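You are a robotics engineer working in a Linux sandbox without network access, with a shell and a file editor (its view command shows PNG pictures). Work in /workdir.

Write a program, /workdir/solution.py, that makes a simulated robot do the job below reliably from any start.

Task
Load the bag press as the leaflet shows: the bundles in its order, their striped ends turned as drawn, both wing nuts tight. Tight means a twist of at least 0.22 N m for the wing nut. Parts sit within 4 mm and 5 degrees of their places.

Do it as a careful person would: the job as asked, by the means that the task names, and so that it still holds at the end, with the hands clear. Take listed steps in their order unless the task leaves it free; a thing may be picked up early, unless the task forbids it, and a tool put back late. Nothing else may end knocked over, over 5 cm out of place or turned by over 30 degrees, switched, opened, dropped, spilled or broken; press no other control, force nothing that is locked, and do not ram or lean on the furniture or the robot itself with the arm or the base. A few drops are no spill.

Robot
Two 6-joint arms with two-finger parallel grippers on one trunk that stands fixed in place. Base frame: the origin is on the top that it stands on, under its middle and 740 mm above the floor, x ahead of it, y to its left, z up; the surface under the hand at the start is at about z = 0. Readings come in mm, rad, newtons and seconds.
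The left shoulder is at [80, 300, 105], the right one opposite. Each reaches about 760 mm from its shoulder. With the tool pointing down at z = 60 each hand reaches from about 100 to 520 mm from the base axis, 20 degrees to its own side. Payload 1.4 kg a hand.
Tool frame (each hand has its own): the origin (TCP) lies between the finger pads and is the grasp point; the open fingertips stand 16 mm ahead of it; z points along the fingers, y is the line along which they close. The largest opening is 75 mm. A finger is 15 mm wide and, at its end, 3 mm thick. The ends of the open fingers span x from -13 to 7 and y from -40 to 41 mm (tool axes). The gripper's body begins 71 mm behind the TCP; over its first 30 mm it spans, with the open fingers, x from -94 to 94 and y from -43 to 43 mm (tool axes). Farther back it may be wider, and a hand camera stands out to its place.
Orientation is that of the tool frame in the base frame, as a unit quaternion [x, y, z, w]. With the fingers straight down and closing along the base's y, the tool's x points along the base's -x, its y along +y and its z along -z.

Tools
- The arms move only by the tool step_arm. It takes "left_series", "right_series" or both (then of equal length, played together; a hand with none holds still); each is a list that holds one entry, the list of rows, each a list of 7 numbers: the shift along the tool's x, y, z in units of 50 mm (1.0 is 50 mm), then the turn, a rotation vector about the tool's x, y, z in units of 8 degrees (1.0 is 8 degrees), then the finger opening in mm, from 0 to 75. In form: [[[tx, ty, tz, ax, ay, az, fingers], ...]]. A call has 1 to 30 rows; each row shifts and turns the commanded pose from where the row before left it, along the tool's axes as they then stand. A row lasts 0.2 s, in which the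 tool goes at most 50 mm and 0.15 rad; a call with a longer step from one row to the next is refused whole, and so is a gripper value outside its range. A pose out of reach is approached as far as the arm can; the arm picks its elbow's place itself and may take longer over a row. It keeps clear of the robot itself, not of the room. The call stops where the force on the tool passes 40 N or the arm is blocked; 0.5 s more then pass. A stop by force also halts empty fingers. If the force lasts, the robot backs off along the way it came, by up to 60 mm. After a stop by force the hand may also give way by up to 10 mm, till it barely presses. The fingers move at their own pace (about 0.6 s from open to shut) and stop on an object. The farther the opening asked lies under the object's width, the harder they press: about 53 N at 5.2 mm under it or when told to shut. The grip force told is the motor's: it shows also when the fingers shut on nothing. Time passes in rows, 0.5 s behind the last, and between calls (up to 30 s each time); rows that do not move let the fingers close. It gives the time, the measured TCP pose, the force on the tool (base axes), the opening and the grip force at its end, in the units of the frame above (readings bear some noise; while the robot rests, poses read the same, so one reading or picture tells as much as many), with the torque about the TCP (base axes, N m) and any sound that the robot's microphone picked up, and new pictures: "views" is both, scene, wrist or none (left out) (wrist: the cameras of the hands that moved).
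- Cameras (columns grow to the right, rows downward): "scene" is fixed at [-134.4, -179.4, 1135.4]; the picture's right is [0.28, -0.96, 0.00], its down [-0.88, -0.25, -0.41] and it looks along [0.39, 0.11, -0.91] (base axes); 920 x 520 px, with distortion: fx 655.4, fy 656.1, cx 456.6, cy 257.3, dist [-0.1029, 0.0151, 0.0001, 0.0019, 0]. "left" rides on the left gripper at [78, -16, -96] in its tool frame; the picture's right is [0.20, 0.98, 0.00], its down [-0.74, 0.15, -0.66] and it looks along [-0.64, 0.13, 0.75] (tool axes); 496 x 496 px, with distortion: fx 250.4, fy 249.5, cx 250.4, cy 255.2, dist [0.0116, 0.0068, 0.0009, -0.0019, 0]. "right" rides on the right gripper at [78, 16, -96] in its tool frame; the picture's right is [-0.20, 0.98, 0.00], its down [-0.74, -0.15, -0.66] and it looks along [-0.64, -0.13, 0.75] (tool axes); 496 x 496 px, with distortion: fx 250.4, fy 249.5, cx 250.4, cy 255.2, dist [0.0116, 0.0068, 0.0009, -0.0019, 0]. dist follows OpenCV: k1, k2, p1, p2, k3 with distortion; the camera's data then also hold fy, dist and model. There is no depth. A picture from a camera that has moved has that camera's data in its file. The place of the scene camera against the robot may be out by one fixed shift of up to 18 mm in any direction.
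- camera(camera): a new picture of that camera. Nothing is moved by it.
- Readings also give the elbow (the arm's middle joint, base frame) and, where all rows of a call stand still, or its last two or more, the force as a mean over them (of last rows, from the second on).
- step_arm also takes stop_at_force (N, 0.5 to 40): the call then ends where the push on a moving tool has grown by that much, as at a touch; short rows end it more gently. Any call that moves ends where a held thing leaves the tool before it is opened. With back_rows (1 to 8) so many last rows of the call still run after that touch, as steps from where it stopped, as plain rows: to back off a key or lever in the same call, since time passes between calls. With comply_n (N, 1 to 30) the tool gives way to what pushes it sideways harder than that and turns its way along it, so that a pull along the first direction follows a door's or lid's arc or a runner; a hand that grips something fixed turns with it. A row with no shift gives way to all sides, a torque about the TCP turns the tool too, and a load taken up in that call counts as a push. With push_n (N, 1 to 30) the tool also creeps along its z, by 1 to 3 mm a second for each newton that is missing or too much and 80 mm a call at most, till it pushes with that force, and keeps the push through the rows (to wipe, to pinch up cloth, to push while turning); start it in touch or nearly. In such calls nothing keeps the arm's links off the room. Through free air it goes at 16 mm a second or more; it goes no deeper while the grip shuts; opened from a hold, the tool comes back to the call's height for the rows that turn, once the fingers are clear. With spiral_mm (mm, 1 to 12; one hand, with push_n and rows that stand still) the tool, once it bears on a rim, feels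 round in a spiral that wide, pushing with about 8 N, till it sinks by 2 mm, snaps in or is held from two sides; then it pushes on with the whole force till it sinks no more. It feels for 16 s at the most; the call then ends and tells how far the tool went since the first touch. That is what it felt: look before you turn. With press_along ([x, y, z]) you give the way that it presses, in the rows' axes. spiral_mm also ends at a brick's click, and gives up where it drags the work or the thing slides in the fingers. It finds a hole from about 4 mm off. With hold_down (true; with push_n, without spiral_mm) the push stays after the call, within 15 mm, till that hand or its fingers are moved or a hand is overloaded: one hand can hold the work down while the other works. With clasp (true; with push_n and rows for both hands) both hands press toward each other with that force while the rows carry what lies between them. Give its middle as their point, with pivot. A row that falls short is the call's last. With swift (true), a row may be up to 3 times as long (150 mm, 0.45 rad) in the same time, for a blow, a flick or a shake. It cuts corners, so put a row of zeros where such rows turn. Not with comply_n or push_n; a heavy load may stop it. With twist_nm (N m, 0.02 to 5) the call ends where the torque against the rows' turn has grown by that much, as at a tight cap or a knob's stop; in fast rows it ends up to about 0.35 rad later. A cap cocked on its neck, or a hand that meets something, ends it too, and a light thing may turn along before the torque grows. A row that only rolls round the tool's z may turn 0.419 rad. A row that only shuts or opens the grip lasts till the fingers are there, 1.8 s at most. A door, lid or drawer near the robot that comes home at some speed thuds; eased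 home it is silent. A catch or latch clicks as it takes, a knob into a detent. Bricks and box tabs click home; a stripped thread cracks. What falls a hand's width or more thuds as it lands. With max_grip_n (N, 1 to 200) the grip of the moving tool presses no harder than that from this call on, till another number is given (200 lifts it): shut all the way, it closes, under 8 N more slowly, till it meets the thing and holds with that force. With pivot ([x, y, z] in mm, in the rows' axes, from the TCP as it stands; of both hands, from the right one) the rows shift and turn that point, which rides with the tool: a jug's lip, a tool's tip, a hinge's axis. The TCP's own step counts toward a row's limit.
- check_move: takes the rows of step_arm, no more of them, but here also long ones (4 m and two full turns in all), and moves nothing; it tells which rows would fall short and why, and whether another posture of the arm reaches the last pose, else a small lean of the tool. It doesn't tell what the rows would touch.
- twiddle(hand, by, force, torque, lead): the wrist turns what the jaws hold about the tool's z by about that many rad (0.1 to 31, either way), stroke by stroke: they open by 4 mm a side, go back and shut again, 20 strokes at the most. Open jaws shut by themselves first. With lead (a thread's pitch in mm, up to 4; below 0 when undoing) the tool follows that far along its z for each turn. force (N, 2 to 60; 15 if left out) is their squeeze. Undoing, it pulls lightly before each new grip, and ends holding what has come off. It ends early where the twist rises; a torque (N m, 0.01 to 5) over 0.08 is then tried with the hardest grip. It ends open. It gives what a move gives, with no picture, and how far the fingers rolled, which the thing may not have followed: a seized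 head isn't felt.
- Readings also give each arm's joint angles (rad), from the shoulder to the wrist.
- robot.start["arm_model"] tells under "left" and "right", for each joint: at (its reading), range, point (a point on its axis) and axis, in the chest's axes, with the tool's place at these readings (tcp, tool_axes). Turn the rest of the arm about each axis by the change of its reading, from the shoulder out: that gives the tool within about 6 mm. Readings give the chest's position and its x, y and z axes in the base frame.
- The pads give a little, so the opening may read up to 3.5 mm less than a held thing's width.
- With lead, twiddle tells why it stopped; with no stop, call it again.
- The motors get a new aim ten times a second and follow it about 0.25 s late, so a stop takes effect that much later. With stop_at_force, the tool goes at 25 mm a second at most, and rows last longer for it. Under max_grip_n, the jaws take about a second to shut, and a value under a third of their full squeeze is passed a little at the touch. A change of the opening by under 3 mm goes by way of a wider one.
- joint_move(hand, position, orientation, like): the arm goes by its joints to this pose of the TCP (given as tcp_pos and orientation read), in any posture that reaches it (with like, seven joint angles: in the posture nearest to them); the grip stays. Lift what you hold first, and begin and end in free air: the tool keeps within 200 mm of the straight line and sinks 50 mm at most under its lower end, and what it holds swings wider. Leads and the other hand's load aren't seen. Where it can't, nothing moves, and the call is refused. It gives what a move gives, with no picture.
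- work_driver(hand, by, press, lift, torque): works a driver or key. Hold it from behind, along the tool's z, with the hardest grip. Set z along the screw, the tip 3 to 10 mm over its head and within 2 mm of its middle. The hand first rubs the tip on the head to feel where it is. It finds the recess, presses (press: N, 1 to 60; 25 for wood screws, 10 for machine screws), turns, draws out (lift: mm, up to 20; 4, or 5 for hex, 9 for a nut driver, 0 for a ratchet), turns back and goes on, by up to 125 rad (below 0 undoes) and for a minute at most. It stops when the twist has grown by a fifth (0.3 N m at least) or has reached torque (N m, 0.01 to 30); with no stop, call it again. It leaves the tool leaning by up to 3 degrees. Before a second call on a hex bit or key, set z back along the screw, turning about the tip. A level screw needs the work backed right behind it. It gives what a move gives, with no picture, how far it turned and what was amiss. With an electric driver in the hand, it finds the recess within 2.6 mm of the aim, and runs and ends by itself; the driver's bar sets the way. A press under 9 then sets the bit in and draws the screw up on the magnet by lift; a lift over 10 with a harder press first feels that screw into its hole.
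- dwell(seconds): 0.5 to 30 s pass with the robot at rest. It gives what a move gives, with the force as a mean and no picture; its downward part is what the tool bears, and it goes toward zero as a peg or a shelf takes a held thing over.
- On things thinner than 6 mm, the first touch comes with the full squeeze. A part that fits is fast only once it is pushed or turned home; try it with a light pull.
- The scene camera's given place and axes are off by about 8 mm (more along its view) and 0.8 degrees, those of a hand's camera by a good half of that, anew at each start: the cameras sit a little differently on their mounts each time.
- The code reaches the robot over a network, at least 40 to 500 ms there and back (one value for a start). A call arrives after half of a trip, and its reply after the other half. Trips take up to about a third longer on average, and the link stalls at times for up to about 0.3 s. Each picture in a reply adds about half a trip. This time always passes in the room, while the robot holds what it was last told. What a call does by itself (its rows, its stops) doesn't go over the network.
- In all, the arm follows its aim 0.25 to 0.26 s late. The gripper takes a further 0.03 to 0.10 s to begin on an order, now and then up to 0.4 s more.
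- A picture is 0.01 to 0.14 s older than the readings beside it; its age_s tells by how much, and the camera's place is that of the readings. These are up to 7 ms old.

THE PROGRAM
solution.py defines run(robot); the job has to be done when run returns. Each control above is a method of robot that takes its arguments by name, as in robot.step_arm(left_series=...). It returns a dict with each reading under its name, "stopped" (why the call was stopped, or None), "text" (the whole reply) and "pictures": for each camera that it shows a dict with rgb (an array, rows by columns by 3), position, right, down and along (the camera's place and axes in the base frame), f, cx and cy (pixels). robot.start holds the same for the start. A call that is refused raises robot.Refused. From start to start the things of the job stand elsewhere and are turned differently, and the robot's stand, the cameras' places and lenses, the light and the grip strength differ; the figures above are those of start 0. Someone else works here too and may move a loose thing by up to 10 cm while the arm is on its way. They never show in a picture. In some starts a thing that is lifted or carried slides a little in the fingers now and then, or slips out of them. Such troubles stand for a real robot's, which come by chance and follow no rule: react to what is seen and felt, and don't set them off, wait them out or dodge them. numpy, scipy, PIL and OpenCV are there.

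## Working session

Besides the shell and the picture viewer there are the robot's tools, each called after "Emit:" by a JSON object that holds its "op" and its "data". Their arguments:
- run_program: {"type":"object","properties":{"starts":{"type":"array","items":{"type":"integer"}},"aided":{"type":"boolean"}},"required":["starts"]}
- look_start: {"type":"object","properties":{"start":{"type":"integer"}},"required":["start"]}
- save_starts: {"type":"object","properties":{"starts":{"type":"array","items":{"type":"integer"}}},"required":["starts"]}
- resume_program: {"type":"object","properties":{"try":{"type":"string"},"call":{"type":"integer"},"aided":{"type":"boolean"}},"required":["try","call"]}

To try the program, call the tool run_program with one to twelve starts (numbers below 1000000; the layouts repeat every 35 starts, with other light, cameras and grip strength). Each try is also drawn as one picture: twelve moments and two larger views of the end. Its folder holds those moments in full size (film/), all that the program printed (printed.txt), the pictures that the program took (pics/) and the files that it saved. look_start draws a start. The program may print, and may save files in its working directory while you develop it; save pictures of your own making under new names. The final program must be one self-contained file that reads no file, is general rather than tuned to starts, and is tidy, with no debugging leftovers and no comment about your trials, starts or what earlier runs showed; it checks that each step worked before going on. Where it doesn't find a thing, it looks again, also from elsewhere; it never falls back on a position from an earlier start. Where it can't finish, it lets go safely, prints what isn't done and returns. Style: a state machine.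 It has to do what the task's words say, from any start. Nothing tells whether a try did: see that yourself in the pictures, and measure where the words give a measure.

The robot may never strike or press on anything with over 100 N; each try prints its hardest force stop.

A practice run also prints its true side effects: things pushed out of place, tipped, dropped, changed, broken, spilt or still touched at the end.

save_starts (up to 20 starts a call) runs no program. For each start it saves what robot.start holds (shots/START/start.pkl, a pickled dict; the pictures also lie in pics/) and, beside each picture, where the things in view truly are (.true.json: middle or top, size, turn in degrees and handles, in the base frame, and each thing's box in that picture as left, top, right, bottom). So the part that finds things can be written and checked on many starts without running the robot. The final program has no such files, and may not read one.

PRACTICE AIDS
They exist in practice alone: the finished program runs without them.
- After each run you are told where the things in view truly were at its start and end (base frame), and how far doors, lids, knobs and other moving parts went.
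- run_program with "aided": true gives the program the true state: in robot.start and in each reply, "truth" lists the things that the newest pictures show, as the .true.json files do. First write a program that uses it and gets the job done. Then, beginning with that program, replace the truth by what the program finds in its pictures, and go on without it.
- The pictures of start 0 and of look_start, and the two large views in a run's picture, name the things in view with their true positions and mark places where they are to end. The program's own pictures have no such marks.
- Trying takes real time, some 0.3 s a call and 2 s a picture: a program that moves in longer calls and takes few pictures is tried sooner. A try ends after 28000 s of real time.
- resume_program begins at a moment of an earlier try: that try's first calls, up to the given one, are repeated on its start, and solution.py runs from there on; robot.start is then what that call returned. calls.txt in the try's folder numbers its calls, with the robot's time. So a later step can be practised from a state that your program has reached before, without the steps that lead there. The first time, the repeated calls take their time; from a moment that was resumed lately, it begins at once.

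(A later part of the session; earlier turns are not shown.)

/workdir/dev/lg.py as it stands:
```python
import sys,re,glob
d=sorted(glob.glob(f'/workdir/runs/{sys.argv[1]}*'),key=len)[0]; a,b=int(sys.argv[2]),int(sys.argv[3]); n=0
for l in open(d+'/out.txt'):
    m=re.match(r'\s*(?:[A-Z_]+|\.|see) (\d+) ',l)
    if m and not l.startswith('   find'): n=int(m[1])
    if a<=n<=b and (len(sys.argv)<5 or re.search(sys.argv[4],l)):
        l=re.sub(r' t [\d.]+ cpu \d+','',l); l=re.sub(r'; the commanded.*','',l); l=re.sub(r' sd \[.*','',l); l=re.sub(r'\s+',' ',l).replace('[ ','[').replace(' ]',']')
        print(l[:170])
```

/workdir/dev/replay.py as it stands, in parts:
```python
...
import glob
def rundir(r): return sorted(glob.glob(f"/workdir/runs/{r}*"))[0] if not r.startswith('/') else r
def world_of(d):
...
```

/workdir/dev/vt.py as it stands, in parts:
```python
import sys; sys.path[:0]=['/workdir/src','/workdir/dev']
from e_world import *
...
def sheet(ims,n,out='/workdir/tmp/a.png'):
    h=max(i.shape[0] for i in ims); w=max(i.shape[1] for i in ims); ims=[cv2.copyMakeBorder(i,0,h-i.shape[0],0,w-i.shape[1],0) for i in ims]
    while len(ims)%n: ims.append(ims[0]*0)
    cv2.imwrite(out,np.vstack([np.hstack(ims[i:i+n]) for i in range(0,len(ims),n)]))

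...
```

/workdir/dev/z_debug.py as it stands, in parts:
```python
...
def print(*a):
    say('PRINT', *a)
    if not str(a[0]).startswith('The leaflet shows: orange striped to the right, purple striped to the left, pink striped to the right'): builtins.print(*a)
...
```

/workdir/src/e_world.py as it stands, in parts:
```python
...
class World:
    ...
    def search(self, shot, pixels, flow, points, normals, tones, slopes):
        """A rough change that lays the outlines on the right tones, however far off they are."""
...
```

```bash
cd /workdir && python dev/lg.py 034_start32 394 420; echo; python dev/lg.py 034_start20 344 352;  python dev/lg.py 034_start29 363 371
```

```text
 see 394 left 12 sle(95,1.00,0.00) [-0.1 0. -0.1 0. 0. 0.] 
THREAD 394 sleeve [329.8 120.9 182.5] rel [-116.7 -1.6 182.5 -0.1 -0.4 -99.7] true [329.0, 116.0, 197.0] 84.0 1 182.0 
 . 395 l 1 at [329.3 120. 182.4] lag [-1.9 0.9 -0.6] F [1.3 -0.8 -0.4] Mz -0.02 w 19.6 
 . 396 l 2 at [331.5 119.3 184.2] lag [-1.9 1. 0.6] F [-2.8 1.7 -3.5] Mz -0.03 w 19.6 
 . 397 l 2 at [331.4 119.1 183.8] lag [-2. 0.9 1.3] F [0.6 0.4 0.2] Mz -0.03 w 19.6 
 . 398 l 2 at [331.2 119. 183.4] lag [-2.3 0.7 1.6] F [0.6 0.3 0.9] Mz -0.03 w 19.6 
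 . 399 l 3 at [331. 119.2 179.8] lag [-2.4 0.7 1.3] F [0.5 0. 1.1] Mz 0.02 w 19.6 
 . 400 l 2 at [331.8 119.4 178.6] lag [-1.8 0.8 1.5] F [-1.6 -0.4 0.2] Mz 0.0 w 19.6 
 . 401 l 2 at [331.8 119.4 176.4] lag [-1.6 0.8 0.8] F [2.7 -2.5 1.2] Mz 0.01 w 19.6 
 . 402 l 5 at [331.2 119.4 169.5] lag [-2.1 0.7 0.4] F [2.6 -1.9 2.7] Mz -0.01 w 19.6 
 see 403 left 12 sle(95,0.95,0.00) [-0.1 0. -0.1 0. 0. 0.] 
 . 404 l 5 at [331.9 119.5 162.9] lag [-1.9 0.5 1.2] F [3.2 -1.7 3.2] Mz 0.02 w 19.6 
 see 405 left 12 sle(95,0.95,0.00) [-0. 0. -0. 0. 0. -0.] 
LOWER 405 sleeve [331.8 119.6 162.8] rel [-115.4 0.5 162.8 -0.5 -0.2 -99.2] true [331.0, 115.0, 177.0] 84.0 1 162.0 
 . 406 l 5 at [331.5 118.5 136.3] lag [0. -0.6 2.3] F [4.1 -2.5 3.8] Mz 0.0 w 19.6 
 . 407 l 5 at [331.3 118.4 133.1] lag [-0.8 -0.4 10.3] F [-2.5 2.2 21.4] Mz -0.01 w 19.6 
PRINT Setback in lower: the sleeve does not come to rest at its height 
RECOVER 407 sleeve [331.3 118.4 133.1] rel [-114.3 -0.1 133.1 1.7 0.5 -99.7] true [331.0, 115.0, 177.0] 84.0 1 162.0 
 . 409 l 7 at [331.5 118.2 174.1] lag [-0.5 -0.7 -4.4] F [-2.7 1.2 -3.8] Mz 0.0 w 19.6 
BRING 409 sleeve [331.5 118.2 174.1] rel [-114. 0.2 174.1 0.4 0.1 -99.7] true [331.0, 115.0, 177.0] 84.0 1 162.0 
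 . 410 l 2 at [331.6 117.5 209.6] lag [0.5 -1.8 -5.4] F [-2.5 2.3 -4.3] Mz 0.03 w 19.6 
 see 411 left 12 sle(95,1.00,0.00) [-0.1 -0. -0.1 0. 0. 0.] 
 . 412 l 2 at [331.6 117.6 179.9] lag [0.6 -1.6 -3.] F [3.3 -2. 2.5] Mz -0.01 w 19.6 
 see 413 left 12 sle(95,0.95,0.00) [-0. -0. -0. 0. 0. 0.] 
THREAD 413 sleeve [331.7 117.6 179.8] rel [-113.4 0.3 179.8 -0.6 -0.1 -99.7] true [331.0, 113.0, 194.0] 84.0 1 179.0 
 . 414 l 1 at [332. 117.6 180.7] lag [0.8 -1.7 -2.2] F [0.1 0.5 -1.8] Mz -0.02 w 19.6 
 . 415 l 2 at [331.5 118.9 183.9] lag [0.6 -1.8 -0.3] F [2.8 -1.8 3.7] Mz -0.01 w 19.6 
 . 416 l 2 at [331.5 118.9 183.9] lag [0.7 -2. 0.6] F [2.5 -1.9 1.9] Mz -0.01 w 19.6 
 . 417 l 2 at [331.1 119.7 182.8] lag [0.5 -1.5 0.4] F [2.7 -1.5 2.8] Mz -0.02 w 19.6 
 . 418 l 2 at [331.1 119.7 182.7] lag [0.3 -0.9 0.1] F [1.3 -1.8 1.3] Mz -0.01 w 19.6 
 . 419 l 2 at [331.8 118.9 184.] lag [0.7 -1.1 1.1] F [-2.5 1.1 -3.7] Mz 0.0 w 19.6 
 . 420 l 2 at [331.4 118.9 183.] lag [0.9 -1.4 1.1] F [-1.2 0.9 0.3] Mz 0.04 w 19.6 

 . 344 l 2 at [316.5 222.9 177.] lag [0.5 1.1 0.8] F [1.2 -0.4 1.5] Mz -0.04 w 20.8 
 . 345 l 5 at [316. 221.6 169.6] lag [0.1 -0.2 0.5] F [2.3 -0.6 2.1] Mz 0.01 w 20.8 
 see 346 left 10 sle(97,0.95,0.00) [0. 0. 0.1 -0.1 0. -0.] 
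 . 347 l 5 at [316.6 223. 162.8] lag [0.5 0.3 1.4] F [0.4 0.7 1.9] Mz 0.01 w 20.8 
 see 348 left 9 nut?(49,0.32,0.00) sle(97,1.00,0.00) [-0. 0.1 -0. -0.1 0. -0.] 
LOWER 348 sleeve [316.3 222.6 162.7] rel [-115.6 0.8 162.6 0.1 0.1 -178.6] true [331.0, 216.0, 177.0] 34.0 0 162.0 
 . 349 l 5 at [315.9 222.6 135.8] lag [0.2 0.5 1.8] F [1.2 0.1 5.] Mz 0.01 w 20.8 
 . 350 l 5 at [316.4 222.9 131.2] lag [0.3 0.8 7.9] F [-5. 0.9 22.6] Mz 0.05 w 20.8 
PRINT Setback in lower: the sleeve does not come to rest at its height 
RECOVER 350 sleeve [316.4 222.9 131.2] rel [-115.8 0.9 131.1 0.6 1.8 -178.9] true [331.0, 216.0, 177.0] 34.0 0 162.0 
 . 352 l 7 at [316.1 221.6 174.7] lag [-0.1 -0.5 -4.1] F [-2.6 1. -4.2] Mz -0.03 w 20.8 
BRING 352 sleeve [316.1 221.6 174.7] rel [-114.6 0.6 174.7 -0.1 -0.2 178.9] true [331.0, 216.0, 177.0] 34.0 0 162.0 
 . 363 l 3 at [270.3 225.2 177.7] lag [0.4 0.3 0.6] F [2.6 -2.8 2.8] Mz 0.02 w 19.5 
 . 364 l 5 at [271.2 225. 169.7] lag [1.1 0.1 0.4] F [2.7 -1.1 2.5] Mz 0.04 w 19.5 
 see 365 left 10 pre?(484,0.40,0.00) sle(101,0.85,0.00) [0. 0. 0. -0. 0. 0.] 
 . 366 l 5 at [270.7 224.5 161.5] lag [0.9 -0.4 -0.1] F [1.9 -1.9 2.1] Mz 0.03 w 19.5 
 see 367 left 10 pre?(470,0.44,0.00) sle(100,0.80,0.00) [0.1 0. -0. -0. 0.1 0.] 
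LOWER 367 sleeve [270.9 224.9 161.6] rel [-115.6 0.2 161.6 -0. 0.2 -129.3] true [281.0, 216.0, 176.0] 3.0 0 161.0 
 . 368 l 5 at [271. 224.1 135.7] lag [0.2 -0.1 1.8] F [1.5 -0.4 8.3] Mz -0.04 w 19.5 
 . 369 l 5 at [270. 224.7 130.7] lag [-1.2 0.6 7.5] F [-3.2 2.1 28.3] Mz -0.03 w 19.5 
PRINT Setback in lower: the sleeve does not come to rest at its height 
RECOVER 369 sleeve [270. 224.7 130.7] rel [-115.5 -0.7 130.7 0.7 0.8 -129.3] true [281.0, 216.0, 176.0] 3.0 0 161.0 
 . 371 l 7 at [271.2 223.6 174.2] lag [0.4 -0.6 -5.1] F [-2.3 1.6 -3.7] Mz -0.01 w 19.5 
BRING 371 sleeve [271.2 223.6 174.2] rel [-114.3 0.5 174.1 0.2 0.1 -129.6] true [281.0, 216.0, 176.0] 3.0 0 161.0 
```

```bash
cd /workdir && cat > tmp/l1.py <<'E'
import re,glob,sys
kind=sys.argv[1]
for d in sorted(glob.glob('/workdir/runs/'+sys.argv[2]+'*/out.txt')):
    L=open(d).read().split('\n'); carry=''
    for i,l in enumerate(L):
        if l.startswith('   carry'): carry=l
        if l.startswith('LOWER') and kind in l and 'True' in carry:
            o=[]
            for m in L[i+1:]:
                if not m.startswith('   '): break
                g=re.match(r'     \. (\d+) (\w) \d+ at \[(.*?)\] lag \[(.*?)\] F \[(.*?)\]',m)
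                if g: o.append('z%s lag%s F%s'%(g[3].split()[2],g[4].split()[2],g[5].split()[2]))
            rel=re.search(r'rel \[(.*?)\]',l)[1].split()
            print(d.split('/')[-2][9:],l.split()[1],carry.split()[1][0],' '.join(re.search(r'\[(.*?)\]',carry)[1].split()[3:]),'|',' '.join(rel[:2]+rel[3:5]),'|',*o)
E
python tmp/l1.py sleeve 034; python tmp/l1.py washer 034
```

```text
2 381 l 26. -7. 147.3 | -115.5 0.1 -0.6 -0.6 | z133.9 lag-0.1 F1.9 z126. lag0.9 F4.7
20 348 l 20.8 -17.5 97.9 | -115.6 0.8 0.1 0.1 | z135.8 lag1.8 F5. z131.2 lag7.9 F22.6
20 368 l 20.8 -17.5 97.9 | -114.7 -0.3 0.2 0.3 | z133.3 lag-0.6 F0.2 z125.8 lag0.3 F3.1
20 401 l 18.7 -18.7 88.1 | 114.6 -0. 0.1 -0. | z135.2 lag1.4 F6.1 z125.2 lag1.6 F3.
24 338 l 63.6 -5.6 157.4 | -114.4 0.3 0.7 0.7 | z136.1 lag2.2 F0.8 z125.5 lag2.7 F0.5
24 375 r -2.1 -23.8 -9.8 | 114.2 -0.2 0. 0.2 | z134.4 lag0.3 F2.9 z125.9 lag1.2 F2.6
29 367 l 22.2 -3.9 157.8 | -115.6 0.2 -0. 0.2 | z135.7 lag1.8 F8.3 z130.7 lag7.5 F28.3
29 389 l 22.2 -3.9 157.8 | -114.8 -0.1 -0.3 0.3 | z133.2 lag-0.6 F2.6 z125.4 lag-0.2 F4.8
29 424 l 15.6 -15.6 88.5 | 115.7 -0.3 0.2 0.1 | z133.2 lag-0.9 F2.4 z125.7 lag-0.3 F3.
3 391 l 17.3 -37.2 47.7 | -114.7 -1.2 0.2 -0.1 | z133.5 lag-0.3 F1.5 z125.7 lag0.3 F3.8
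32 405 l -27.7 -4.9 -157. | -115.4 0.5 -0.5 -0.2 | z136.3 lag2.3 F3.8 z133.1 lag10.3 F21.4
32 427 l -27.7 -4.9 -157. | -114.4 -0.9 0.2 0. | z133.6 lag-0.4 F1.5 z125.7 lag0.3 F5.4
32 464 r 22.9 -39.6 56.6 | 114.7 0.5 -0.3 0.4 | z134.6 lag0.4 F1.9 z125.4 lag0.7 F2.1
4 405 l 22.2 -3.9 157.8 | -115.5 0.9 0.1 0. | z135.7 lag1.8 F5.6 z125.2 lag2.1 F2.9
4 442 r -11.1 -13.2 -79. | 115.7 0.7 -0. -0.3 | z135.5 lag1.4 F5.3 z124.9 lag1.3 F6.1
6 388 l -20.8 -12. -118. | -115.3 0.6 0.2 0.1 | z135.7 lag1.6 F7.2 z125.4 lag1.9 F2.5
6 421 l 8.7 -18.6 49.2 | 114. -0.3 0.2 -0.1 | z135.5 lag1.4 F7.3 z133.3 lag9.6 F22.9
6 443 l 8.7 -18.6 49.2 | 114.6 -0.4 0.1 -0.3 | z133.8 lag-0.3 F1.9 z125.7 lag0.4 F4.5
20 432 l 18.7 -0. 178.1 | -115. -1. -0.1 0. | z156.2 lag1. F8.1
20 478 l 24.2 -8.8 137.5 | 114.8 -0.5 0.2 0.2 | z156.3 lag-2.2 F0.9
24 412 r -12.1 -17.3 -68.9 | -115.1 -0.7 -0.4 -0. | z156.3 lag1.7 F4.3
24 444 r 5.2 19.4 -29.5 | 114.8 0.4 -0. -0.2 | z157.9 lag2.5 F6.
29 455 r -45.4 -26.2 -112.5 | 64.5 -81.6 6. 2.2 | z9. lag1.1 F1.3 z2.5 lag4.5 F10.
29 480 r -45.4 -26.2 -112.5 | 66.8 -89.1 -2.6 -0.1 | z7. lag-0.4 F0.9 z4.4 lag5. F7.5
29 506 r -45.4 -26.2 -112.5 | 63.9 -90.3 -1.8 0.4 | z8.7 lag1.2 F0.7 z3.5 lag5.6 F6.9
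29 532 r -45.4 -26.2 -112.5 | 57.5 -93.6 -7.4 -0.3 | z23.5 lag16.2 F3.7
29 537 r -45.4 -26.2 -112.5 | 59.9 -93.8 0.4 0.3 | z26.4 lag18.6 F2.7
29 542 r -45.4 -26.2 -112.5 | 59.6 -93.8 0.6 0.2 | z25. lag17.1 F3.6
29 547 r -45.4 -26.2 -112.5 | 59.4 -94.3 0.4 0. | z22.9 lag15.2 F4.1
29 552 r -45.4 -26.2 -112.5 | 60.4 -94. 0.2 -0.5 | z22.8 lag15.2 F2.7
29 557 r -45.4 -26.2 -112.5 | 61.7 -93.7 0.4 -0.8 | z23.7 lag15.9 F4.3
29 562 r -45.4 -26.2 -112.5 | 61.9 -93.9 0.4 -0.5 | z22.4 lag14.6 F2.
29 567 r -45.4 -26.2 -112.5 | 61.6 -93.5 0.7 -0.4 | z23.4 lag15.7 F3.4
29 572 r -45.4 -26.2 -112.5 | 60. -92.3 14.4 2. | z11. lag3. F1.3 z2.2 lag6.5 F8.3
29 606 l -15.6 -33.5 -48.1 | -114.7 -0.2 -0.4 0.4 | z156.7 lag1.8 F8.5
29 646 l -6.9 19.1 39.4 | 114.7 0.6 -0.2 0.3 | z157.2 lag1.1 F4.9
32 530 l -20.8 -5.6 -148. | -115.4 -0.4 -0.3 -0.3 | z156.6 lag-1.1 F4.6
32 582 l 0. -39.8 0. | 113.9 0. -0.1 0.5 | z156.5 lag-1.9 F2.5
4 469 l -1. -11.9 -9.9 | -14.2 128.2 1.3 13.7 | z10.8 lag2.7 F1.6 z-0. lag3.6 F6.6
4 504 l -1. -11.9 -9.9 | -115.5 -0.6 -0.1 0.3 | z157. lag1.2 F5.
6 470 l 11.1 -30.5 38.7 | -10.1 101.3 9.3 -4.9 | z10. lag1.7 F1.1 z1.6 lag4.4 F6.8
6 610 l 13.9 -38.1 38.1 | -120.8 5.5 -2.4 5.1 | z156.6 lag4.5 F4.8
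6 656 l 23.5 -2.1 167.6 | 115.3 -1.2 -0.2 -0.4 | z156.3 lag-0.6 F4.6
```

```bash
cd /workdir && python dev/lg.py 034_start20 208 211 '^ +\.|^[A-Z]'; python dev/lg.py 034_start32 260 263 '^ +\.|^[A-Z]'; python tmp/l1.py "board" 034;  python tmp/l1.py "beam" 034
```

```text
LOWER 209 board [319.3 106. 161.4] rel [0.9 0.6 161.4 -0.3 -0.2 0.2] true [331.0, 99.0, 165.0] -90.0 1 159.0 
 . 210 r 10 at [318.8 107.6 133.1] lag [0.4 0.5 45.4] F [-6.6 -5.5 -4.7] Mz -0.01 w 52.9 stopped in row 7 (right hand): the force on the tool changed by as much as was as
PRINT Setback in lower: stopped in row 7 (right hand): the force on the tool changed by as much as was asked 
RECOVER 210 board [318.8 107.6 133.1] rel [-0.7 0.1 133.1 0.1 0.9 0.1] true [331.0, 99.0, 165.0] -90.0 1 159.0 
LOWER 261 board [331.3 3.4 161.9] rel [0.8 -0.9 161.9 -0. -0.2 0.2] true [330.0, -1.0, 166.0] 90.0 0 161.0 
 . 262 r 10 at [332.1 4.9 131.9] lag [-0.2 -0. 46.5] F [-3.8 -4.4 -2.8] Mz 0.01 w 52.9 stopped in row 7 (right hand): the force on the tool changed by as much as was aske
PRINT Setback in lower: stopped in row 7 (right hand): the force on the tool changed by as much as was asked 
RECOVER 262 board [332.1 4.9 131.9] rel [-0.7 -0.1 131.8 -0.1 1.8 0.2] true [330.0, -1.0, 166.0] 90.0 0 161.0 
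2 132 r 0. -35.8 0. | -1. -0.5 0.6 -0.1 | z60.6 lag2.4 F1.3 z50.9 lag4.5 F7.5
2 241 r -43.3 -0. -173.8 | 0.3 0.4 0. 0.1 | z86.3 lag-1. F1.1 z79. lag0.1 F3.2
20 125 l -55.3 -0. -170.3 | 0.5 -0.3 -0.1 0.9 | z59.1 lag1.4 F-0.1 z49.3 lag1.8 F3.3
20 209 r -43.3 -0. -173.8 | 0.9 0.6 -0.3 -0.2 | z133.1 lag45.4 F-4.7
20 234 r -43.3 -0. -173.8 | 1.1 -0. -0.3 -0.5 | z87.7 lag0.8 F1.4 z80.8 lag3.3 F4.5
24 128 r 0. -35.8 0. | 0. -0.4 -0.2 0.1 | z59. lag0.8 F1.2 z49.5 lag1.4 F3.8
24 205 r -31.1 -0. -176.4 | 0.1 -0.1 0.1 -0.1 | z87. lag-0.1 F0.9 z78.9 lag0.7 F2.9
29 123 l 0. -35.8 0. | -0.6 -0.3 -0.1 -0.1 | z58.9 lag0.6 F2.3 z49.6 lag1.3 F5.6
29 231 r -55.3 -0. -170.3 | 0.8 0.1 -0.3 -0.6 | z84.2 lag-3.3 F-1.9 z79.2 lag-2.1 F1.6
3 159 r -55.3 -0. -170.3 | -1.5 -0.8 0.2 -0.3 | z57.9 lag-0.8 F1.7 z49.8 lag0.3 F3.1
3 248 r -49.4 -0. -172.1 | 0.1 -0.5 -0.1 -0.2 | z87.3 lag0.2 F1. z78.5 lag0.7 F2.6
32 148 r -55.3 -0. -170.3 | -0.5 -0.1 -0.3 -0.1 | z61.3 lag3.2 F-0.2 z49.3 lag3.5 F3.
32 261 r -49.4 -0. -172.1 | 0.8 -0.9 -0. -0.2 | z131.9 lag46.5 F-2.8
32 286 r -49.4 -0. -172.1 | 0.4 0.3 0. -0.1 | z88.2 lag1. F0.7 z78.8 lag2. F0.2
4 149 r -49.4 -0. -172.1 | -0.5 0. 0.1 0.2 | z58.3 lag0.1 F0.4 z49.8 lag0.9 F3.4
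4 258 r -24.9 -0. -177.3 | -0.9 -0.2 -0.2 -0.3 | z88.4 lag1.4 F0.8 z79. lag2.3 F4.9
6 124 l 0. -39.8 0. | -0.4 0.7 -0.2 -0.3 | z59. lag1. F1.1 z49.4 lag1.4 F4.2
6 219 r 0. -27.9 0. | 0.5 -0.7 0.4 0. | z85.5 lag-1.2 F0.7 z79. lag-0.3 F2.6
2 327 r 0. -31.8 0. | -0. 1.2 -0.5 0.2 | z115. lag-1.1 F0. z108.5 lag0.2 F0.2
20 315 r 0. -31.8 0. | -0.4 -0.7 0.2 -0.5 | z114.4 lag-1.6 F0.5 z108.4 lag-0.4 F3.1
24 307 r 0. -23.9 0. | -0.2 -1.1 0.1 -0. | z115.4 lag-0.6 F-0.1 z108. lag0.3 F1.3
29 332 r 0. -31.8 0. | -0.3 0.2 -0.6 0.9 | z115.2 lag-0.9 F-0.1 z108.4 lag0.3 F1.7
3 353 r -49.4 -0. -172.1 | 0.9 -0.7 -0.2 -0.1 | z114.7 lag-1.3 F0.7 z108.7 lag0.3 F1.7
32 370 r 0. -31.8 0. | 1. -0.8 -2.9 0.5 | z114.7 lag-1.3 F-0.6 z108.7 lag0.2 F0.4
4 367 r 0. -19.9 0. | 0.7 -0.3 -0.3 0.3 | z116.5 lag0.3 F0.5 z108.2 lag1.4 F1.6
6 351 r 0. -31.8 0. | 1. -0. -5.8 0.2 | z113. lag-3.1 F-0.3 z109. lag-1.2 F1.9
```

```bash
cd /workdir && python dev/lg.py 034_start6 352 500 '^[A-Z]|SLID|UNSEEN|find|stopped' | cut -c1-135
```

```text
RELEASE 353 beam [360.5 120.4 109.] rel [-0.2 -1.8 108.9 -0.4 -0. 179.] true [375.0, 120.0, 164.0] 45.0 4 145.0 
INSPECT 357 beam [361.2 119.9 107.9] rel [-0.3 -0.8 107.9 -0.1 0. 178.7] true [375.0, 121.0, 117.0] 45.0 0 108.0 
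NEXT_STEP 357 beam [361.2 119.9 107.9] rel [-0.3 -0.8 107.9 -0.1 0. 178.7] true [375.0, 121.0, 117.0] 45.0 0 108.0 
PLAN 357 
APPROACH 357 sleeve [482.6 329.2 -0.] rel [-233.9 -64.1 -0.1 -0. -0. -23.7] true [494.0, 330.0, 15.0] 133.0 0 0.0 
DESCEND 361 sleeve [482.2 328. -0.] rel [-232.7 -63.6 -0.1 -0. -0. -23.7] true [494.0, 330.0, 15.0] 133.0 0 0.0 
TAKE 368 sleeve [482.7 327.8 -0.] rel [-233. -63. -0.1 -0. -0. -23.7] true [494.0, 330.0, 15.0] 133.0 0 0.0 
BRING 371 sleeve [483.8 329. 55.] rel [-234.6 -63.2 54.9 0.2 0.4 -23.6] true [496.0, 330.0, 69.0] 133.0 0 54.0 
THREAD 375 sleeve [443.2 198.7 183.6] rel [-114.1 0.8 183.5 -0. 0.1 0.] true [457.0, 200.0, 198.0] 157.0 0 183.0 
LOWER 388 sleeve [443.9 199.8 163.] rel [-115.3 0.6 163. 0.2 0.1 -0.1] true [457.0, 201.0, 178.0] 157.0 0 163.0 
RELEASE 390 sleeve [442.8 201.4 125.4] rel [-115.7 -1.3 125.3 -0.1 0. 0.1] true [457.0, 201.0, 178.0] 157.0 0 163.0 
INSPECT 393 sleeve [442.8 200.8 126.] rel [-115.2 -0.9 126. -0. -0. 0.1] true [456.0, 202.0, 141.0] 157.0 0 126.0 
NEXT_STEP 393 sleeve [442.8 200.8 126.] rel [-115.2 -0.9 126. -0. -0. 0.1] true [456.0, 202.0, 141.0] 157.0 0 126.0 
PLAN 393 
APPROACH 393 sleeve [148.3 90.2 0.] rel [171.8 -129.6 0. -0. -0. 56.1] true [162.0, 90.0, 15.0] 154.0 0 0.0 
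DESCEND 395 sleeve [148.4 89.9 0.] rel [172. -129.4 0. -0. -0. 56.1] true [162.0, 90.0, 15.0] 154.0 0 0.0 
TAKE 402 sleeve [148.6 90.3 0.] rel [171.6 -129.4 0. -0. -0. 56.1] true [162.0, 90.0, 15.0] 154.0 0 0.0 
BRING 405 sleeve [149.8 89.2 54.8] rel [171.5 -127.8 54.8 0.1 -0.2 56.1] true [164.0, 89.0, 70.0] 154.0 0 55.0 
THREAD 409 sleeve [280. 39.5 182.9] rel [114. -1. 182.8 -0. 0.3 129.1] true [294.0, 40.0, 197.0] -132.0 0 182.0 
LOWER 421 sleeve [280.4 39. 162.6] rel [114. -0.3 162.6 0.2 -0.1 129.2] true [294.0, 40.0, 177.0] -132.0 0 162.0 
PRINT Setback in lower: the sleeve does not come to rest at its height 
RECOVER 423 sleeve [279.7 38.1 133.3] rel [115.1 -0.1 133.2 0.7 -1.5 129.2] true [294.0, 40.0, 177.0] -132.0 0 162.0 
BRING 425 sleeve [280.3 37.1 181.] rel [115.4 1. 181. 0.1 -0.5 129.2] true [294.0, 40.0, 177.0] -132.0 0 162.0 
THREAD 429 sleeve [280.2 39.4 183.3] rel [113.9 -0.7 183.3 -0.1 0.3 129.3] true [295.0, 40.0, 198.0] -132.0 1 183.0 
LOWER 443 sleeve [279.9 38.7 162.6] rel [114.6 -0.4 162.6 0.1 -0.3 129.4] true [295.0, 39.0, 178.0] -131.0 0 162.0 
RELEASE 445 sleeve [278.9 37.8 125.7] rel [116. -0.5 125.7 -0.1 0.3 129.4] true [295.0, 39.0, 178.0] -131.0 0 162.0 
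INSPECT 448 sleeve [279.3 37.9 126.] rel [115.5 -0.3 125.9 -0. 0. 129.4] true [294.0, 38.0, 141.0] -131.0 0 126.0 
NEXT_STEP 448 sleeve [279.3 37.9 126.] rel [115.5 -0.3 125.9 -0. 0. 129.4] true [294.0, 38.0, 141.0] -131.0 0 126.0 
PLAN 448 
APPROACH 448 washer [441.6 55.6 0.] rel [-12.2 101.4 -0. 0. -0. -149.3] true [455.0, 57.0, 4.0] 179.0 0 0.0 
DESCEND 451 washer [441.5 55.2 0.] rel [-11.9 101.6 -0. 0. -0. -149.3] true [455.0, 57.0, 4.0] 179.0 0 0.0 
TAKE 459 washer [442.2 55.8 0.] rel [-12.8 101.6 -0. 0. -0. -149.3] true [455.0, 57.0, 4.0] 179.0 0 0.0 
BRING 462 washer [441.5 54.8 53.1] rel [-11.6 101.8 53. -0.2 -0.1 -149.5] true [455.0, 56.0, 57.0] 179.0 0 53.0 
 UNSEEN 464 [-0. 0. -0. 0. 0. 0.] 
 SLID 466 [-0.1 0.1 -0.3 -14.4 -17. 0.1] 
THREAD 466 washer [440.8 201.1 181.7] rel [-114.1 -2.6 181.7 -26.3 21.6 -175.5] true [454.0, 203.0, 186.0] 149.0 1 181.0 
PRINT Setback in thread: a pose is out of reach 
RECOVER 466 washer [440.8 201.1 181.7] rel [-114.1 -2.6 181.7 -26.3 21.6 -175.5] true [454.0, 203.0, 186.0] 149.0 1 181.0 
BRING 468 washer [440.7 200.4 181.7] rel [-113.5 -2.2 181.7 -26.3 21.6 -175.5] true [454.0, 203.0, 186.0] 149.0 1 181.0 
 SLID 470 [-2.1 1.8 -0.7 5.1 5.9 -0.] 
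LOWER 470 washer [440.1 54.1 53.3] rel [-10.1 101.3 53.2 9.3 -4.9 -149.6] true [457.0, 58.0, 58.0] 176.0 23 45.0 
RELEASE 472 washer [441.6 55.4 1.6] rel [-12.1 101.4 1.6 0.4 0.2 -149.3] true [457.0, 58.0, 58.0] 176.0 23 45.0 
PLAN 475 washer [445.9 57.6 0.4] rel [-17. 102.8 0.3 0. -0. -149.3] true [460.0, 60.0, 4.0] 179.0 0 0.0 
APPROACH 475 washer [445.9 57.6 0.4] rel [-17. 102.8 0.3 0. -0. -149.3] true [460.0, 60.0, 4.0] 179.0 0 0.0 
DESCEND 477 washer [445.8 57.7 0.4] rel [-17. 102.7 0.4 -0. -0. -149.3] true [460.0, 60.0, 4.0] 179.0 0 0.0 
TAKE 484 washer [445.7 57.5 0.3] rel [-16.8 102.7 0.3 0. -0. -149.3] true [460.0, 60.0, 4.0] 179.0 0 0.0 
BRING 487 washer [447. 57.7 54.3] rel [-17.9 103.5 54.3 0.6 0.6 -149.3] true [464.0, 62.0, 58.0] -167.0 2 53.0 
 UNSEEN 489 [-0. 0. 0. 0. 0. 0.] 
 SLID 491 [-0.7 0.6 0.1 5.5 6.6 0.2] 
THREAD 491 washer [440.4 200.4 181.5] rel [-113.6 -2.5 181.4 10.4 -8.8 -178.1] true [459.0, 203.0, 184.0] 164.0 2 179.0 
```

```bash
cd /workdir && python dev/lg.py 034_start6 459 466 'see|SLID|UNS' | cut -c1-120;  python dev/lg.py 034_start4 455 470 'see|SLID|UNS|^[A-Z]' | cut -c1-135; cat > dev/ov.py <<'E'
import sys,glob,cv2,numpy as np
sys.path[:0]=['/workdir/dev']
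from vt import sheet
ims=[]; crop=None; cols=4
for a in sys.argv[1:]:
    if a[0]=='c': crop=[int(x) for x in a[1:].split(',')] if a[1:] else None; continue
    if a[0]=='n': cols=int(a[1:]); continue
    r,ns=a.split(':'); d=sorted(glob.glob(f'/workdir/runs/{r}*'),key=len)[0]
    for n in ns.split(','):
        im=cv2.imread(f'{d}/v{int(n):04d}.jpg')
        if crop and im.shape[1]<600: x,y,s=crop; im=im[y:y+s,x:x+s]
        im=cv2.resize(im,(300,300*im.shape[0]//im.shape[1]),interpolation=cv2.INTER_AREA if im.shape[1]>300 else cv2.INTER_CUBIC)
        cv2.putText(im,n,(3,14),0,.5,(0,255,255)); ims.append(im)
sheet(ims,cols)
E
python dev/ov.py c170,180,180 034_start6:462,464,466,489 034_start4:461,463,465 034_start29:449
```

```text
 see 459 left 8 was(140,1.00,0.00) [0.8 -0.5 0. -0. -0. -0.] 
 see 462 left 9 was(110,0.81,0.00) [0.1 -0.3 0.5 -0. -0.1 0.] 
 UNSEEN 464 [-0. 0. -0. 0. 0. 0.] 
 see 464 left 6 was?(115,0.13,0.00) [-0.1 0.1 0.1 -0. -0. 0.] 
 SLID 466 [-0.1 0.1 -0.3 -14.4 -17. 0.1] 
 see 466 left 8 was(128,0.62,0.00) [-0.2 0.1 0.3 0. 0. 0.] 
 see 458 left 8 was(161,1.00,0.00) [0.6 0.1 0. 0. -0. 0.] 
TAKE 458 washer [347.1 17.1 0.] rel [-13.2 127.5 -0. -0. 0. -31.] true [358.0, 13.0, 4.0] 175.0 0 0.0 
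 see 461 left 8 nut?(143,0.07,0.00) was(105,1.00,0.00) [-0. -0.5 0.6 0.1 -0.7 -0.] 
BRING 461 washer [346.7 16.6 54.2] rel [-12.7 127.1 54.2 -0.2 -0.7 -31.1] true [357.0, 13.0, 58.0] -177.0 1 54.0 
 see 463 left 10 pre?(480,0.48,0.00) nut!(57,0.54,0.27) was(105,0.51,0.00) [-0. 0. 0. 0. -0.1 -0.] 
 SLID 465 [2.2 0.5 2.7 2.4 -14.2 0.] 
 see 465 left 9 pre?(504,0.34,0.01) was(110,0.56,0.06) sle?(65,0.47,0.00) [-0.4 -0. 0.5 -0. 0.3 0.] 
THREAD 465 washer [218.1 114.4 187.9] rel [-112. -0.4 187.9 5.7 -13.3 29.6] true [229.0, 113.0, 188.0] -118.0 0 184.0 
PRINT Setback in thread: a pose is out of reach 
RECOVER 465 washer [218.1 114.4 187.9] rel [-112. -0.4 187.9 5.7 -13.3 29.6] true [229.0, 113.0, 188.0] -118.0 0 184.0 
BRING 467 washer [218.1 114.5 187.7] rel [-112.1 -0.4 187.7 5.7 -13.3 29.6] true [229.0, 113.0, 188.0] -118.0 0 184.0 
 SLID 469 [-3.1 -0.6 -1.9 -2.5 14.1 -0.] 
 see 469 left 8 was(112,0.80,0.00) [0.1 0. -0.1 0. -0.1 -0.] 
LOWER 469 washer [347.8 18.1 54.9] rel [-14.2 128.2 54.8 1.3 13.7 -30.] true [358.0, 14.0, 58.0] -178.0 14 49.0 
```

View /workdir/tmp/a.png

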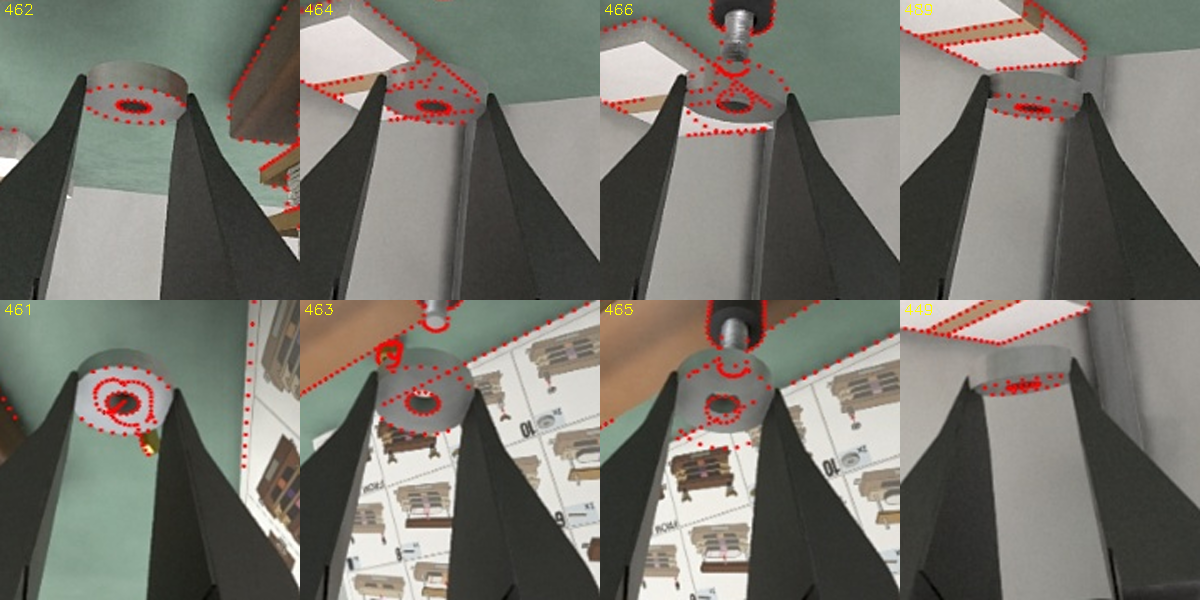

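```bash
cd /workdir && python dev/lg.py 034_start29 428 458 '^[A-Z]|carry|SLID|UNSEEN|find|stopped' | cut -c1-135; python dev/lg.py 034_start29 428 431 '^ +\.'; python dev/lg.py 034_start29 530 534 '^ +\.';  python dev/lg.py 034_start29 570 600 '^[A-Z]|carry|find' | cut -c1-135
```

```text
INSPECT 429 sleeve [279.4 -6.4 126.1] rel [115.8 -0.1 126. 0. 0. 119.5] true [280.0, -16.0, 141.0] 100.0 0 126.0 
NEXT_STEP 429 sleeve [279.4 -6.4 126.1] rel [115.8 -0.1 126. 0. 0. 119.5] true [280.0, -16.0, 141.0] 100.0 0 126.0 
PLAN 429 
APPROACH 429 washer [155.6 271. -0.] rel [-166. -113.3 -0. 0. 0. 89.8] true [167.0, 266.0, 4.0] -148.0 0 0.0 
 carry left True [-4.7 2.7 -18.9 5.2 19.4 -29.5] [270.8 224.3 156.] roll -0 
PRINT Setback in approach: there is no free way 
RECOVER 430 washer [155.6 271. -0.] rel [-166. -113.3 -0. 0. 0. 89.8] true [167.0, 266.0, 4.0] -148.0 0 0.0 
SEARCH 432 
 find washer 1 None 
PLAN 434 
APPROACH 434 washer [191.1 34.7 0.] rel [71.4 -86.8 -0.1 -0. 0. -43.] true [193.0, 29.0, 4.0] -38.0 0 0.0 
 carry right True [-4.2 -7.2 -18.2 -45.4 -26.2 -112.5] [270.8 224.3 156.] roll 0 
DESCEND 437 washer [191. 34.6 0.] rel [71.6 -86.8 -0.1 -0. 0. -42.9] true [193.0, 29.0, 4.0] -38.0 0 0.0 
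TAKE 444 washer [192.3 33.9 0.] rel [72.3 -85.6 -0.1 -0. 0. -42.9] true [193.0, 29.0, 4.0] -38.0 0 0.0 
BRING 447 washer [192.7 34.1 52.3] rel [72.1 -85.1 52.2 0.2 -0.2 -42.9] true [194.0, 29.0, 56.0] -36.0 0 52.0 
 SLID 449 [-0.1 0.1 1. -4. -2.2 0.] 
BRING 449 washer [269. 222.1 216.2] rel [-112.8 -1.7 216.2 -2.2 -2.1 29.8] true [275.0, 209.0, 220.0] 37.0 1 216.0 
 SLID 451 [1.5 -2.7 -1.5 -12.4 -6.9 -0.] 
BRING 451 washer [272.2 224.8 213.9] rel [-115.5 1.5 213.8 -9.6 -11.2 39.1] true [279.0, 212.0, 218.0] 47.0 4 212.0 
 SLID 453 [-0.9 1.6 0.4 8.5 4.8 -0.1] 
BRING 453 washer [273.1 225.7 214.3] rel [-116.3 2.4 214.3 7.3 5.2 20.3] true [278.0, 212.0, 216.0] 27.0 19 205.0 
 SLID 455 [-0.9 1.4 2. 5.7 3.4 0.] 
LOWER 455 washer [195.9 41.8 58.4] rel [64.5 -81.6 58.4 6. 2.2 -42.7] true [192.0, 38.0, 59.0] -36.0 10 51.0 
RELEASE 457 washer [194.9 36.5 2.5] rel [69.8 -82.7 2.4 0.7 0.6 -42.9] true [192.0, 38.0, 59.0] -36.0 10 51.0 
 . 428 l 4 at [278.1 -4.2 212.] lag [1.1 -2. -0.1] F [-3.5 5.7 -3.4] Mz -0.01 w 33.6 
 . 430 l 4 at [277.7 -3.3 210.7] lag [0.7 -0.9 -1.8] F [2.8 -3.3 2.] Mz 0.0 w 45.4 
 . 531 r 6 at [183.2 47.7 54.5] lag [-0.7 3.4 -0.] F [0.6 -1. 0.2] Mz -0.01 w 30.4 
 . 533 r 6 at [183.6 43. 23.5] lag [-0.2 -0.4 16.2] F [2.1 -4.4 3.7] Mz 0.09 w 30.4 stopped in row 6 (right hand): the force on the tool changed by as much as was asked 
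BRING 570 washer [184.3 43.7 50.9] rel [61.9 -93.4 50.8 0.5 -0.5 -42.7] true [179.0, 42.0, 55.0] -36.0 16 45.0 
LOWER 572 washer [185.4 45.7 53.7] rel [60. -92.3 53.6 14.4 2. -42.3] true [179.0, 44.0, 53.0] -36.0 16 43.0 
RELEASE 574 washer [186.6 45.2 2.2] rel [60.5 -91.1 2.1 1.1 0.2 -42.2] true [179.0, 44.0, 53.0] -36.0 16 43.0 
PLAN 577 washer [180.1 46.5 -1.1] rel [58.8 -97.6 -1.1 0.1 0. -42.2] true [180.0, 43.0, 4.0] -34.0 0 0.0 
APPROACH 577 washer [180.1 46.5 -1.1] rel [58.8 -97.6 -1.1 0.1 0. -42.2] true [180.0, 43.0, 4.0] -34.0 0 0.0 
 carry left True [4.4 -5.2 -18.9 -15.6 -33.5 -48.1] [271. 224. 156.] roll 0 
DESCEND 580 washer [177.4 47.5 -0.8] rel [57.7 -100.3 -0.9 0.1 -0.1 -42.2] true [180.0, 43.0, 4.0] -34.0 0 0.0 
TAKE 587 washer [177.6 47.1 -0.6] rel [58.1 -100.1 -0.7 0.2 -0.1 -42.2] true [180.0, 43.0, 4.0] -34.0 0 0.0 
BRING 590 washer [177.1 46.8 53.9] rel [58.4 -100.6 53.9 0.1 -0.9 -42.4] true [180.0, 43.0, 58.0] -34.0 0 54.0 
BRING 592 washer [269.7 224.6 217.] rel [-115.7 -1.3 217. 3.6 -3.4 0.2] true [278.0, 216.0, 219.0] 8.0 1 215.0 
THREAD 596 washer [269.4 223.2 182.5] rel [-114.3 -1.7 182.5 -0.6 0.1 -0.3] true [278.0, 215.0, 185.0] 8.0 6 179.0 
```

```bash
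cd /workdir && cat > tmp/l2.py <<'E'
import re,glob,sys
for d in sorted(glob.glob('/workdir/runs/'+sys.argv[1]+'*/out.txt')):
    L=open(d).read().split('\n'); carry=''
    for i,l in enumerate(L):
        if l.startswith('   carry'): carry=l
        if l.startswith('THREAD') and 'nut' in l:
            o=[]
            for m in L[i+1:]:
                if not m.startswith('   '): break
                g=re.match(r'     \. (\d+) (\w) 5 at \[(.*?)\] lag \[(.*?)\] F \[(.*?)\]',m)
                if g: o.append('%s/%d'%(g[3].split()[2],float(g[5].split()[2])))
            k=next(x for x in L[i+1:] if not x.startswith('   '))
            f=lambda l:' '.join(re.search(r'rel \[(.*?)\]',l)[1].split()[:2])+' true '+re.search(r'true \[(.*?)\] (\S+ \S+)',l)[1].replace('.0','')+' '+re.search(r'true \[(.*?)\] (\S+ \S+)',l)[2] if 'true' in l else ''
            print(d.split('/')[-2][9:],l.split()[1],carry.split()[1][0],' '.join(re.search(r'\[(.*?)\]',carry)[1].split()[3:]),'|',f(l),'->',f(k),'|',*o)
E
python tmp/l2.py 034;python tmp/l2.py 030
```

```text
20 525 l -2.9 -27.8 -11.7 | -115. 0.9 true 331, 215, 195 -1.0 0 -> -114.8 -0.8 true 330, 215, 185 -1.0 0 | 172.2/6
20 559 r 0. -23.9 0. | 114.6 -0.6 true 328, -16, 194 78.0 1 -> 113.1 1.8 true 330, -16, 186 78.0 3 | 175.1/10 175.2/9 174.8/10 175.1/9 175.2/9 175./9 175.4/10 175.2/9 172.5/8
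24 487 l -37.2 -0. -175.2 | -115.6 -1.4 true 280, 65, 195 -18.0 4 -> -115.3 -1.2 true 279, 65, 186 -17.0 4 | 175.9/16 176.5/16 176.3/18 176.2/18 173.7/13 176.1/16 175.9/17 176.3/16 176.1/16 176./14 176.1/14 173.6/8
24 651 r 29. -3.1 164.7 | 116.5 -2.9 true 278, -167, 194 52.0 1 -> 114.4 -0.8 true 280, -165, 185 52.0 0 | 171.4/8
29 670 l 2.1 -19.8 11.8 | -115.5 -1.9 true 282, 217, 192 28.0 8 ->  | 173.9/21 174.5/17 173.7/23 173.3/15 174.2/14 174.7/21 175.3/20 174.9/20 175.1/21 174.3/21 173.6/22 173.3/25 173.6/24 173.5/26 174.6/14 174.7/22 174.2/22
29 887 l 0. -15.9 0. | -112.4 -1.1 true 279, 212, 194 12.0 0 -> -115.9 -0.7 true 280, 215, 185 12.0 0 | 172.7/9
29 977 l -2.9 -27.8 -11.7 | 114.9 -0.1 true 281, -15, 195 138.0 0 -> 115.5 -0.8 true 280, -15, 185 138.0 0 | 172.2/8
32 603 l -31.1 -0. -176.4 | -114.2 -0.6 true 329, 113, 193 -178.0 0 -> -115.7 -0.1 true 330, 115, 185 -178.0 0 | 172.2/5
32 646 r 29. -3.1 164.7 | 115.9 -1.2 true 329, -118, 194 54.0 0 -> 112.1 0. true 330, -115, 186 52.0 3 | 175.2/13 175.4/13 175.4/11 174.9/13 174.9/13 175.2/12 175.3/11 175.4/11 175.3/12 173./7
6 682 l 0. -23.9 0. | -114.5 -1.5 true 455, 201, 194 17.0 1 -> -116. -0.6 true 456, 202, 185 18.0 0 | 174.8/8 172.1/6
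6 724 l 0. -19.9 0. | 116. -2.7 true 290, 39, 195 156.0 0 -> 114. -0.1 true 293, 39, 185 157.0 0 | 172.4/7
1 428 l 0. -19.9 0. | -117.6 0.1 true 330, 167, 194 -178.0 0 -> -115.8 -0.2 true 330, 167, 194 -178.0 0 | 171.9/9
1 479 r 0. -23.9 0. | 112.6 -0.4 true 329, -63, 199 67.0 1 -> 114.5 0.2 true 329, -63, 199 67.0 1 | 171.9/7
20 409 l -49.4 -0. -172.1 | -115.8 -3.1 true 327, 213, 194 13.0 0 -> -117.9 0.1 true 327, 213, 194 13.0 0 | 174.1/12 174.2/11 174./12 174.2/11 174.5/11 174./14 174.2/12 174.1/12 174.4/11 174.3/13 171.2/5
```

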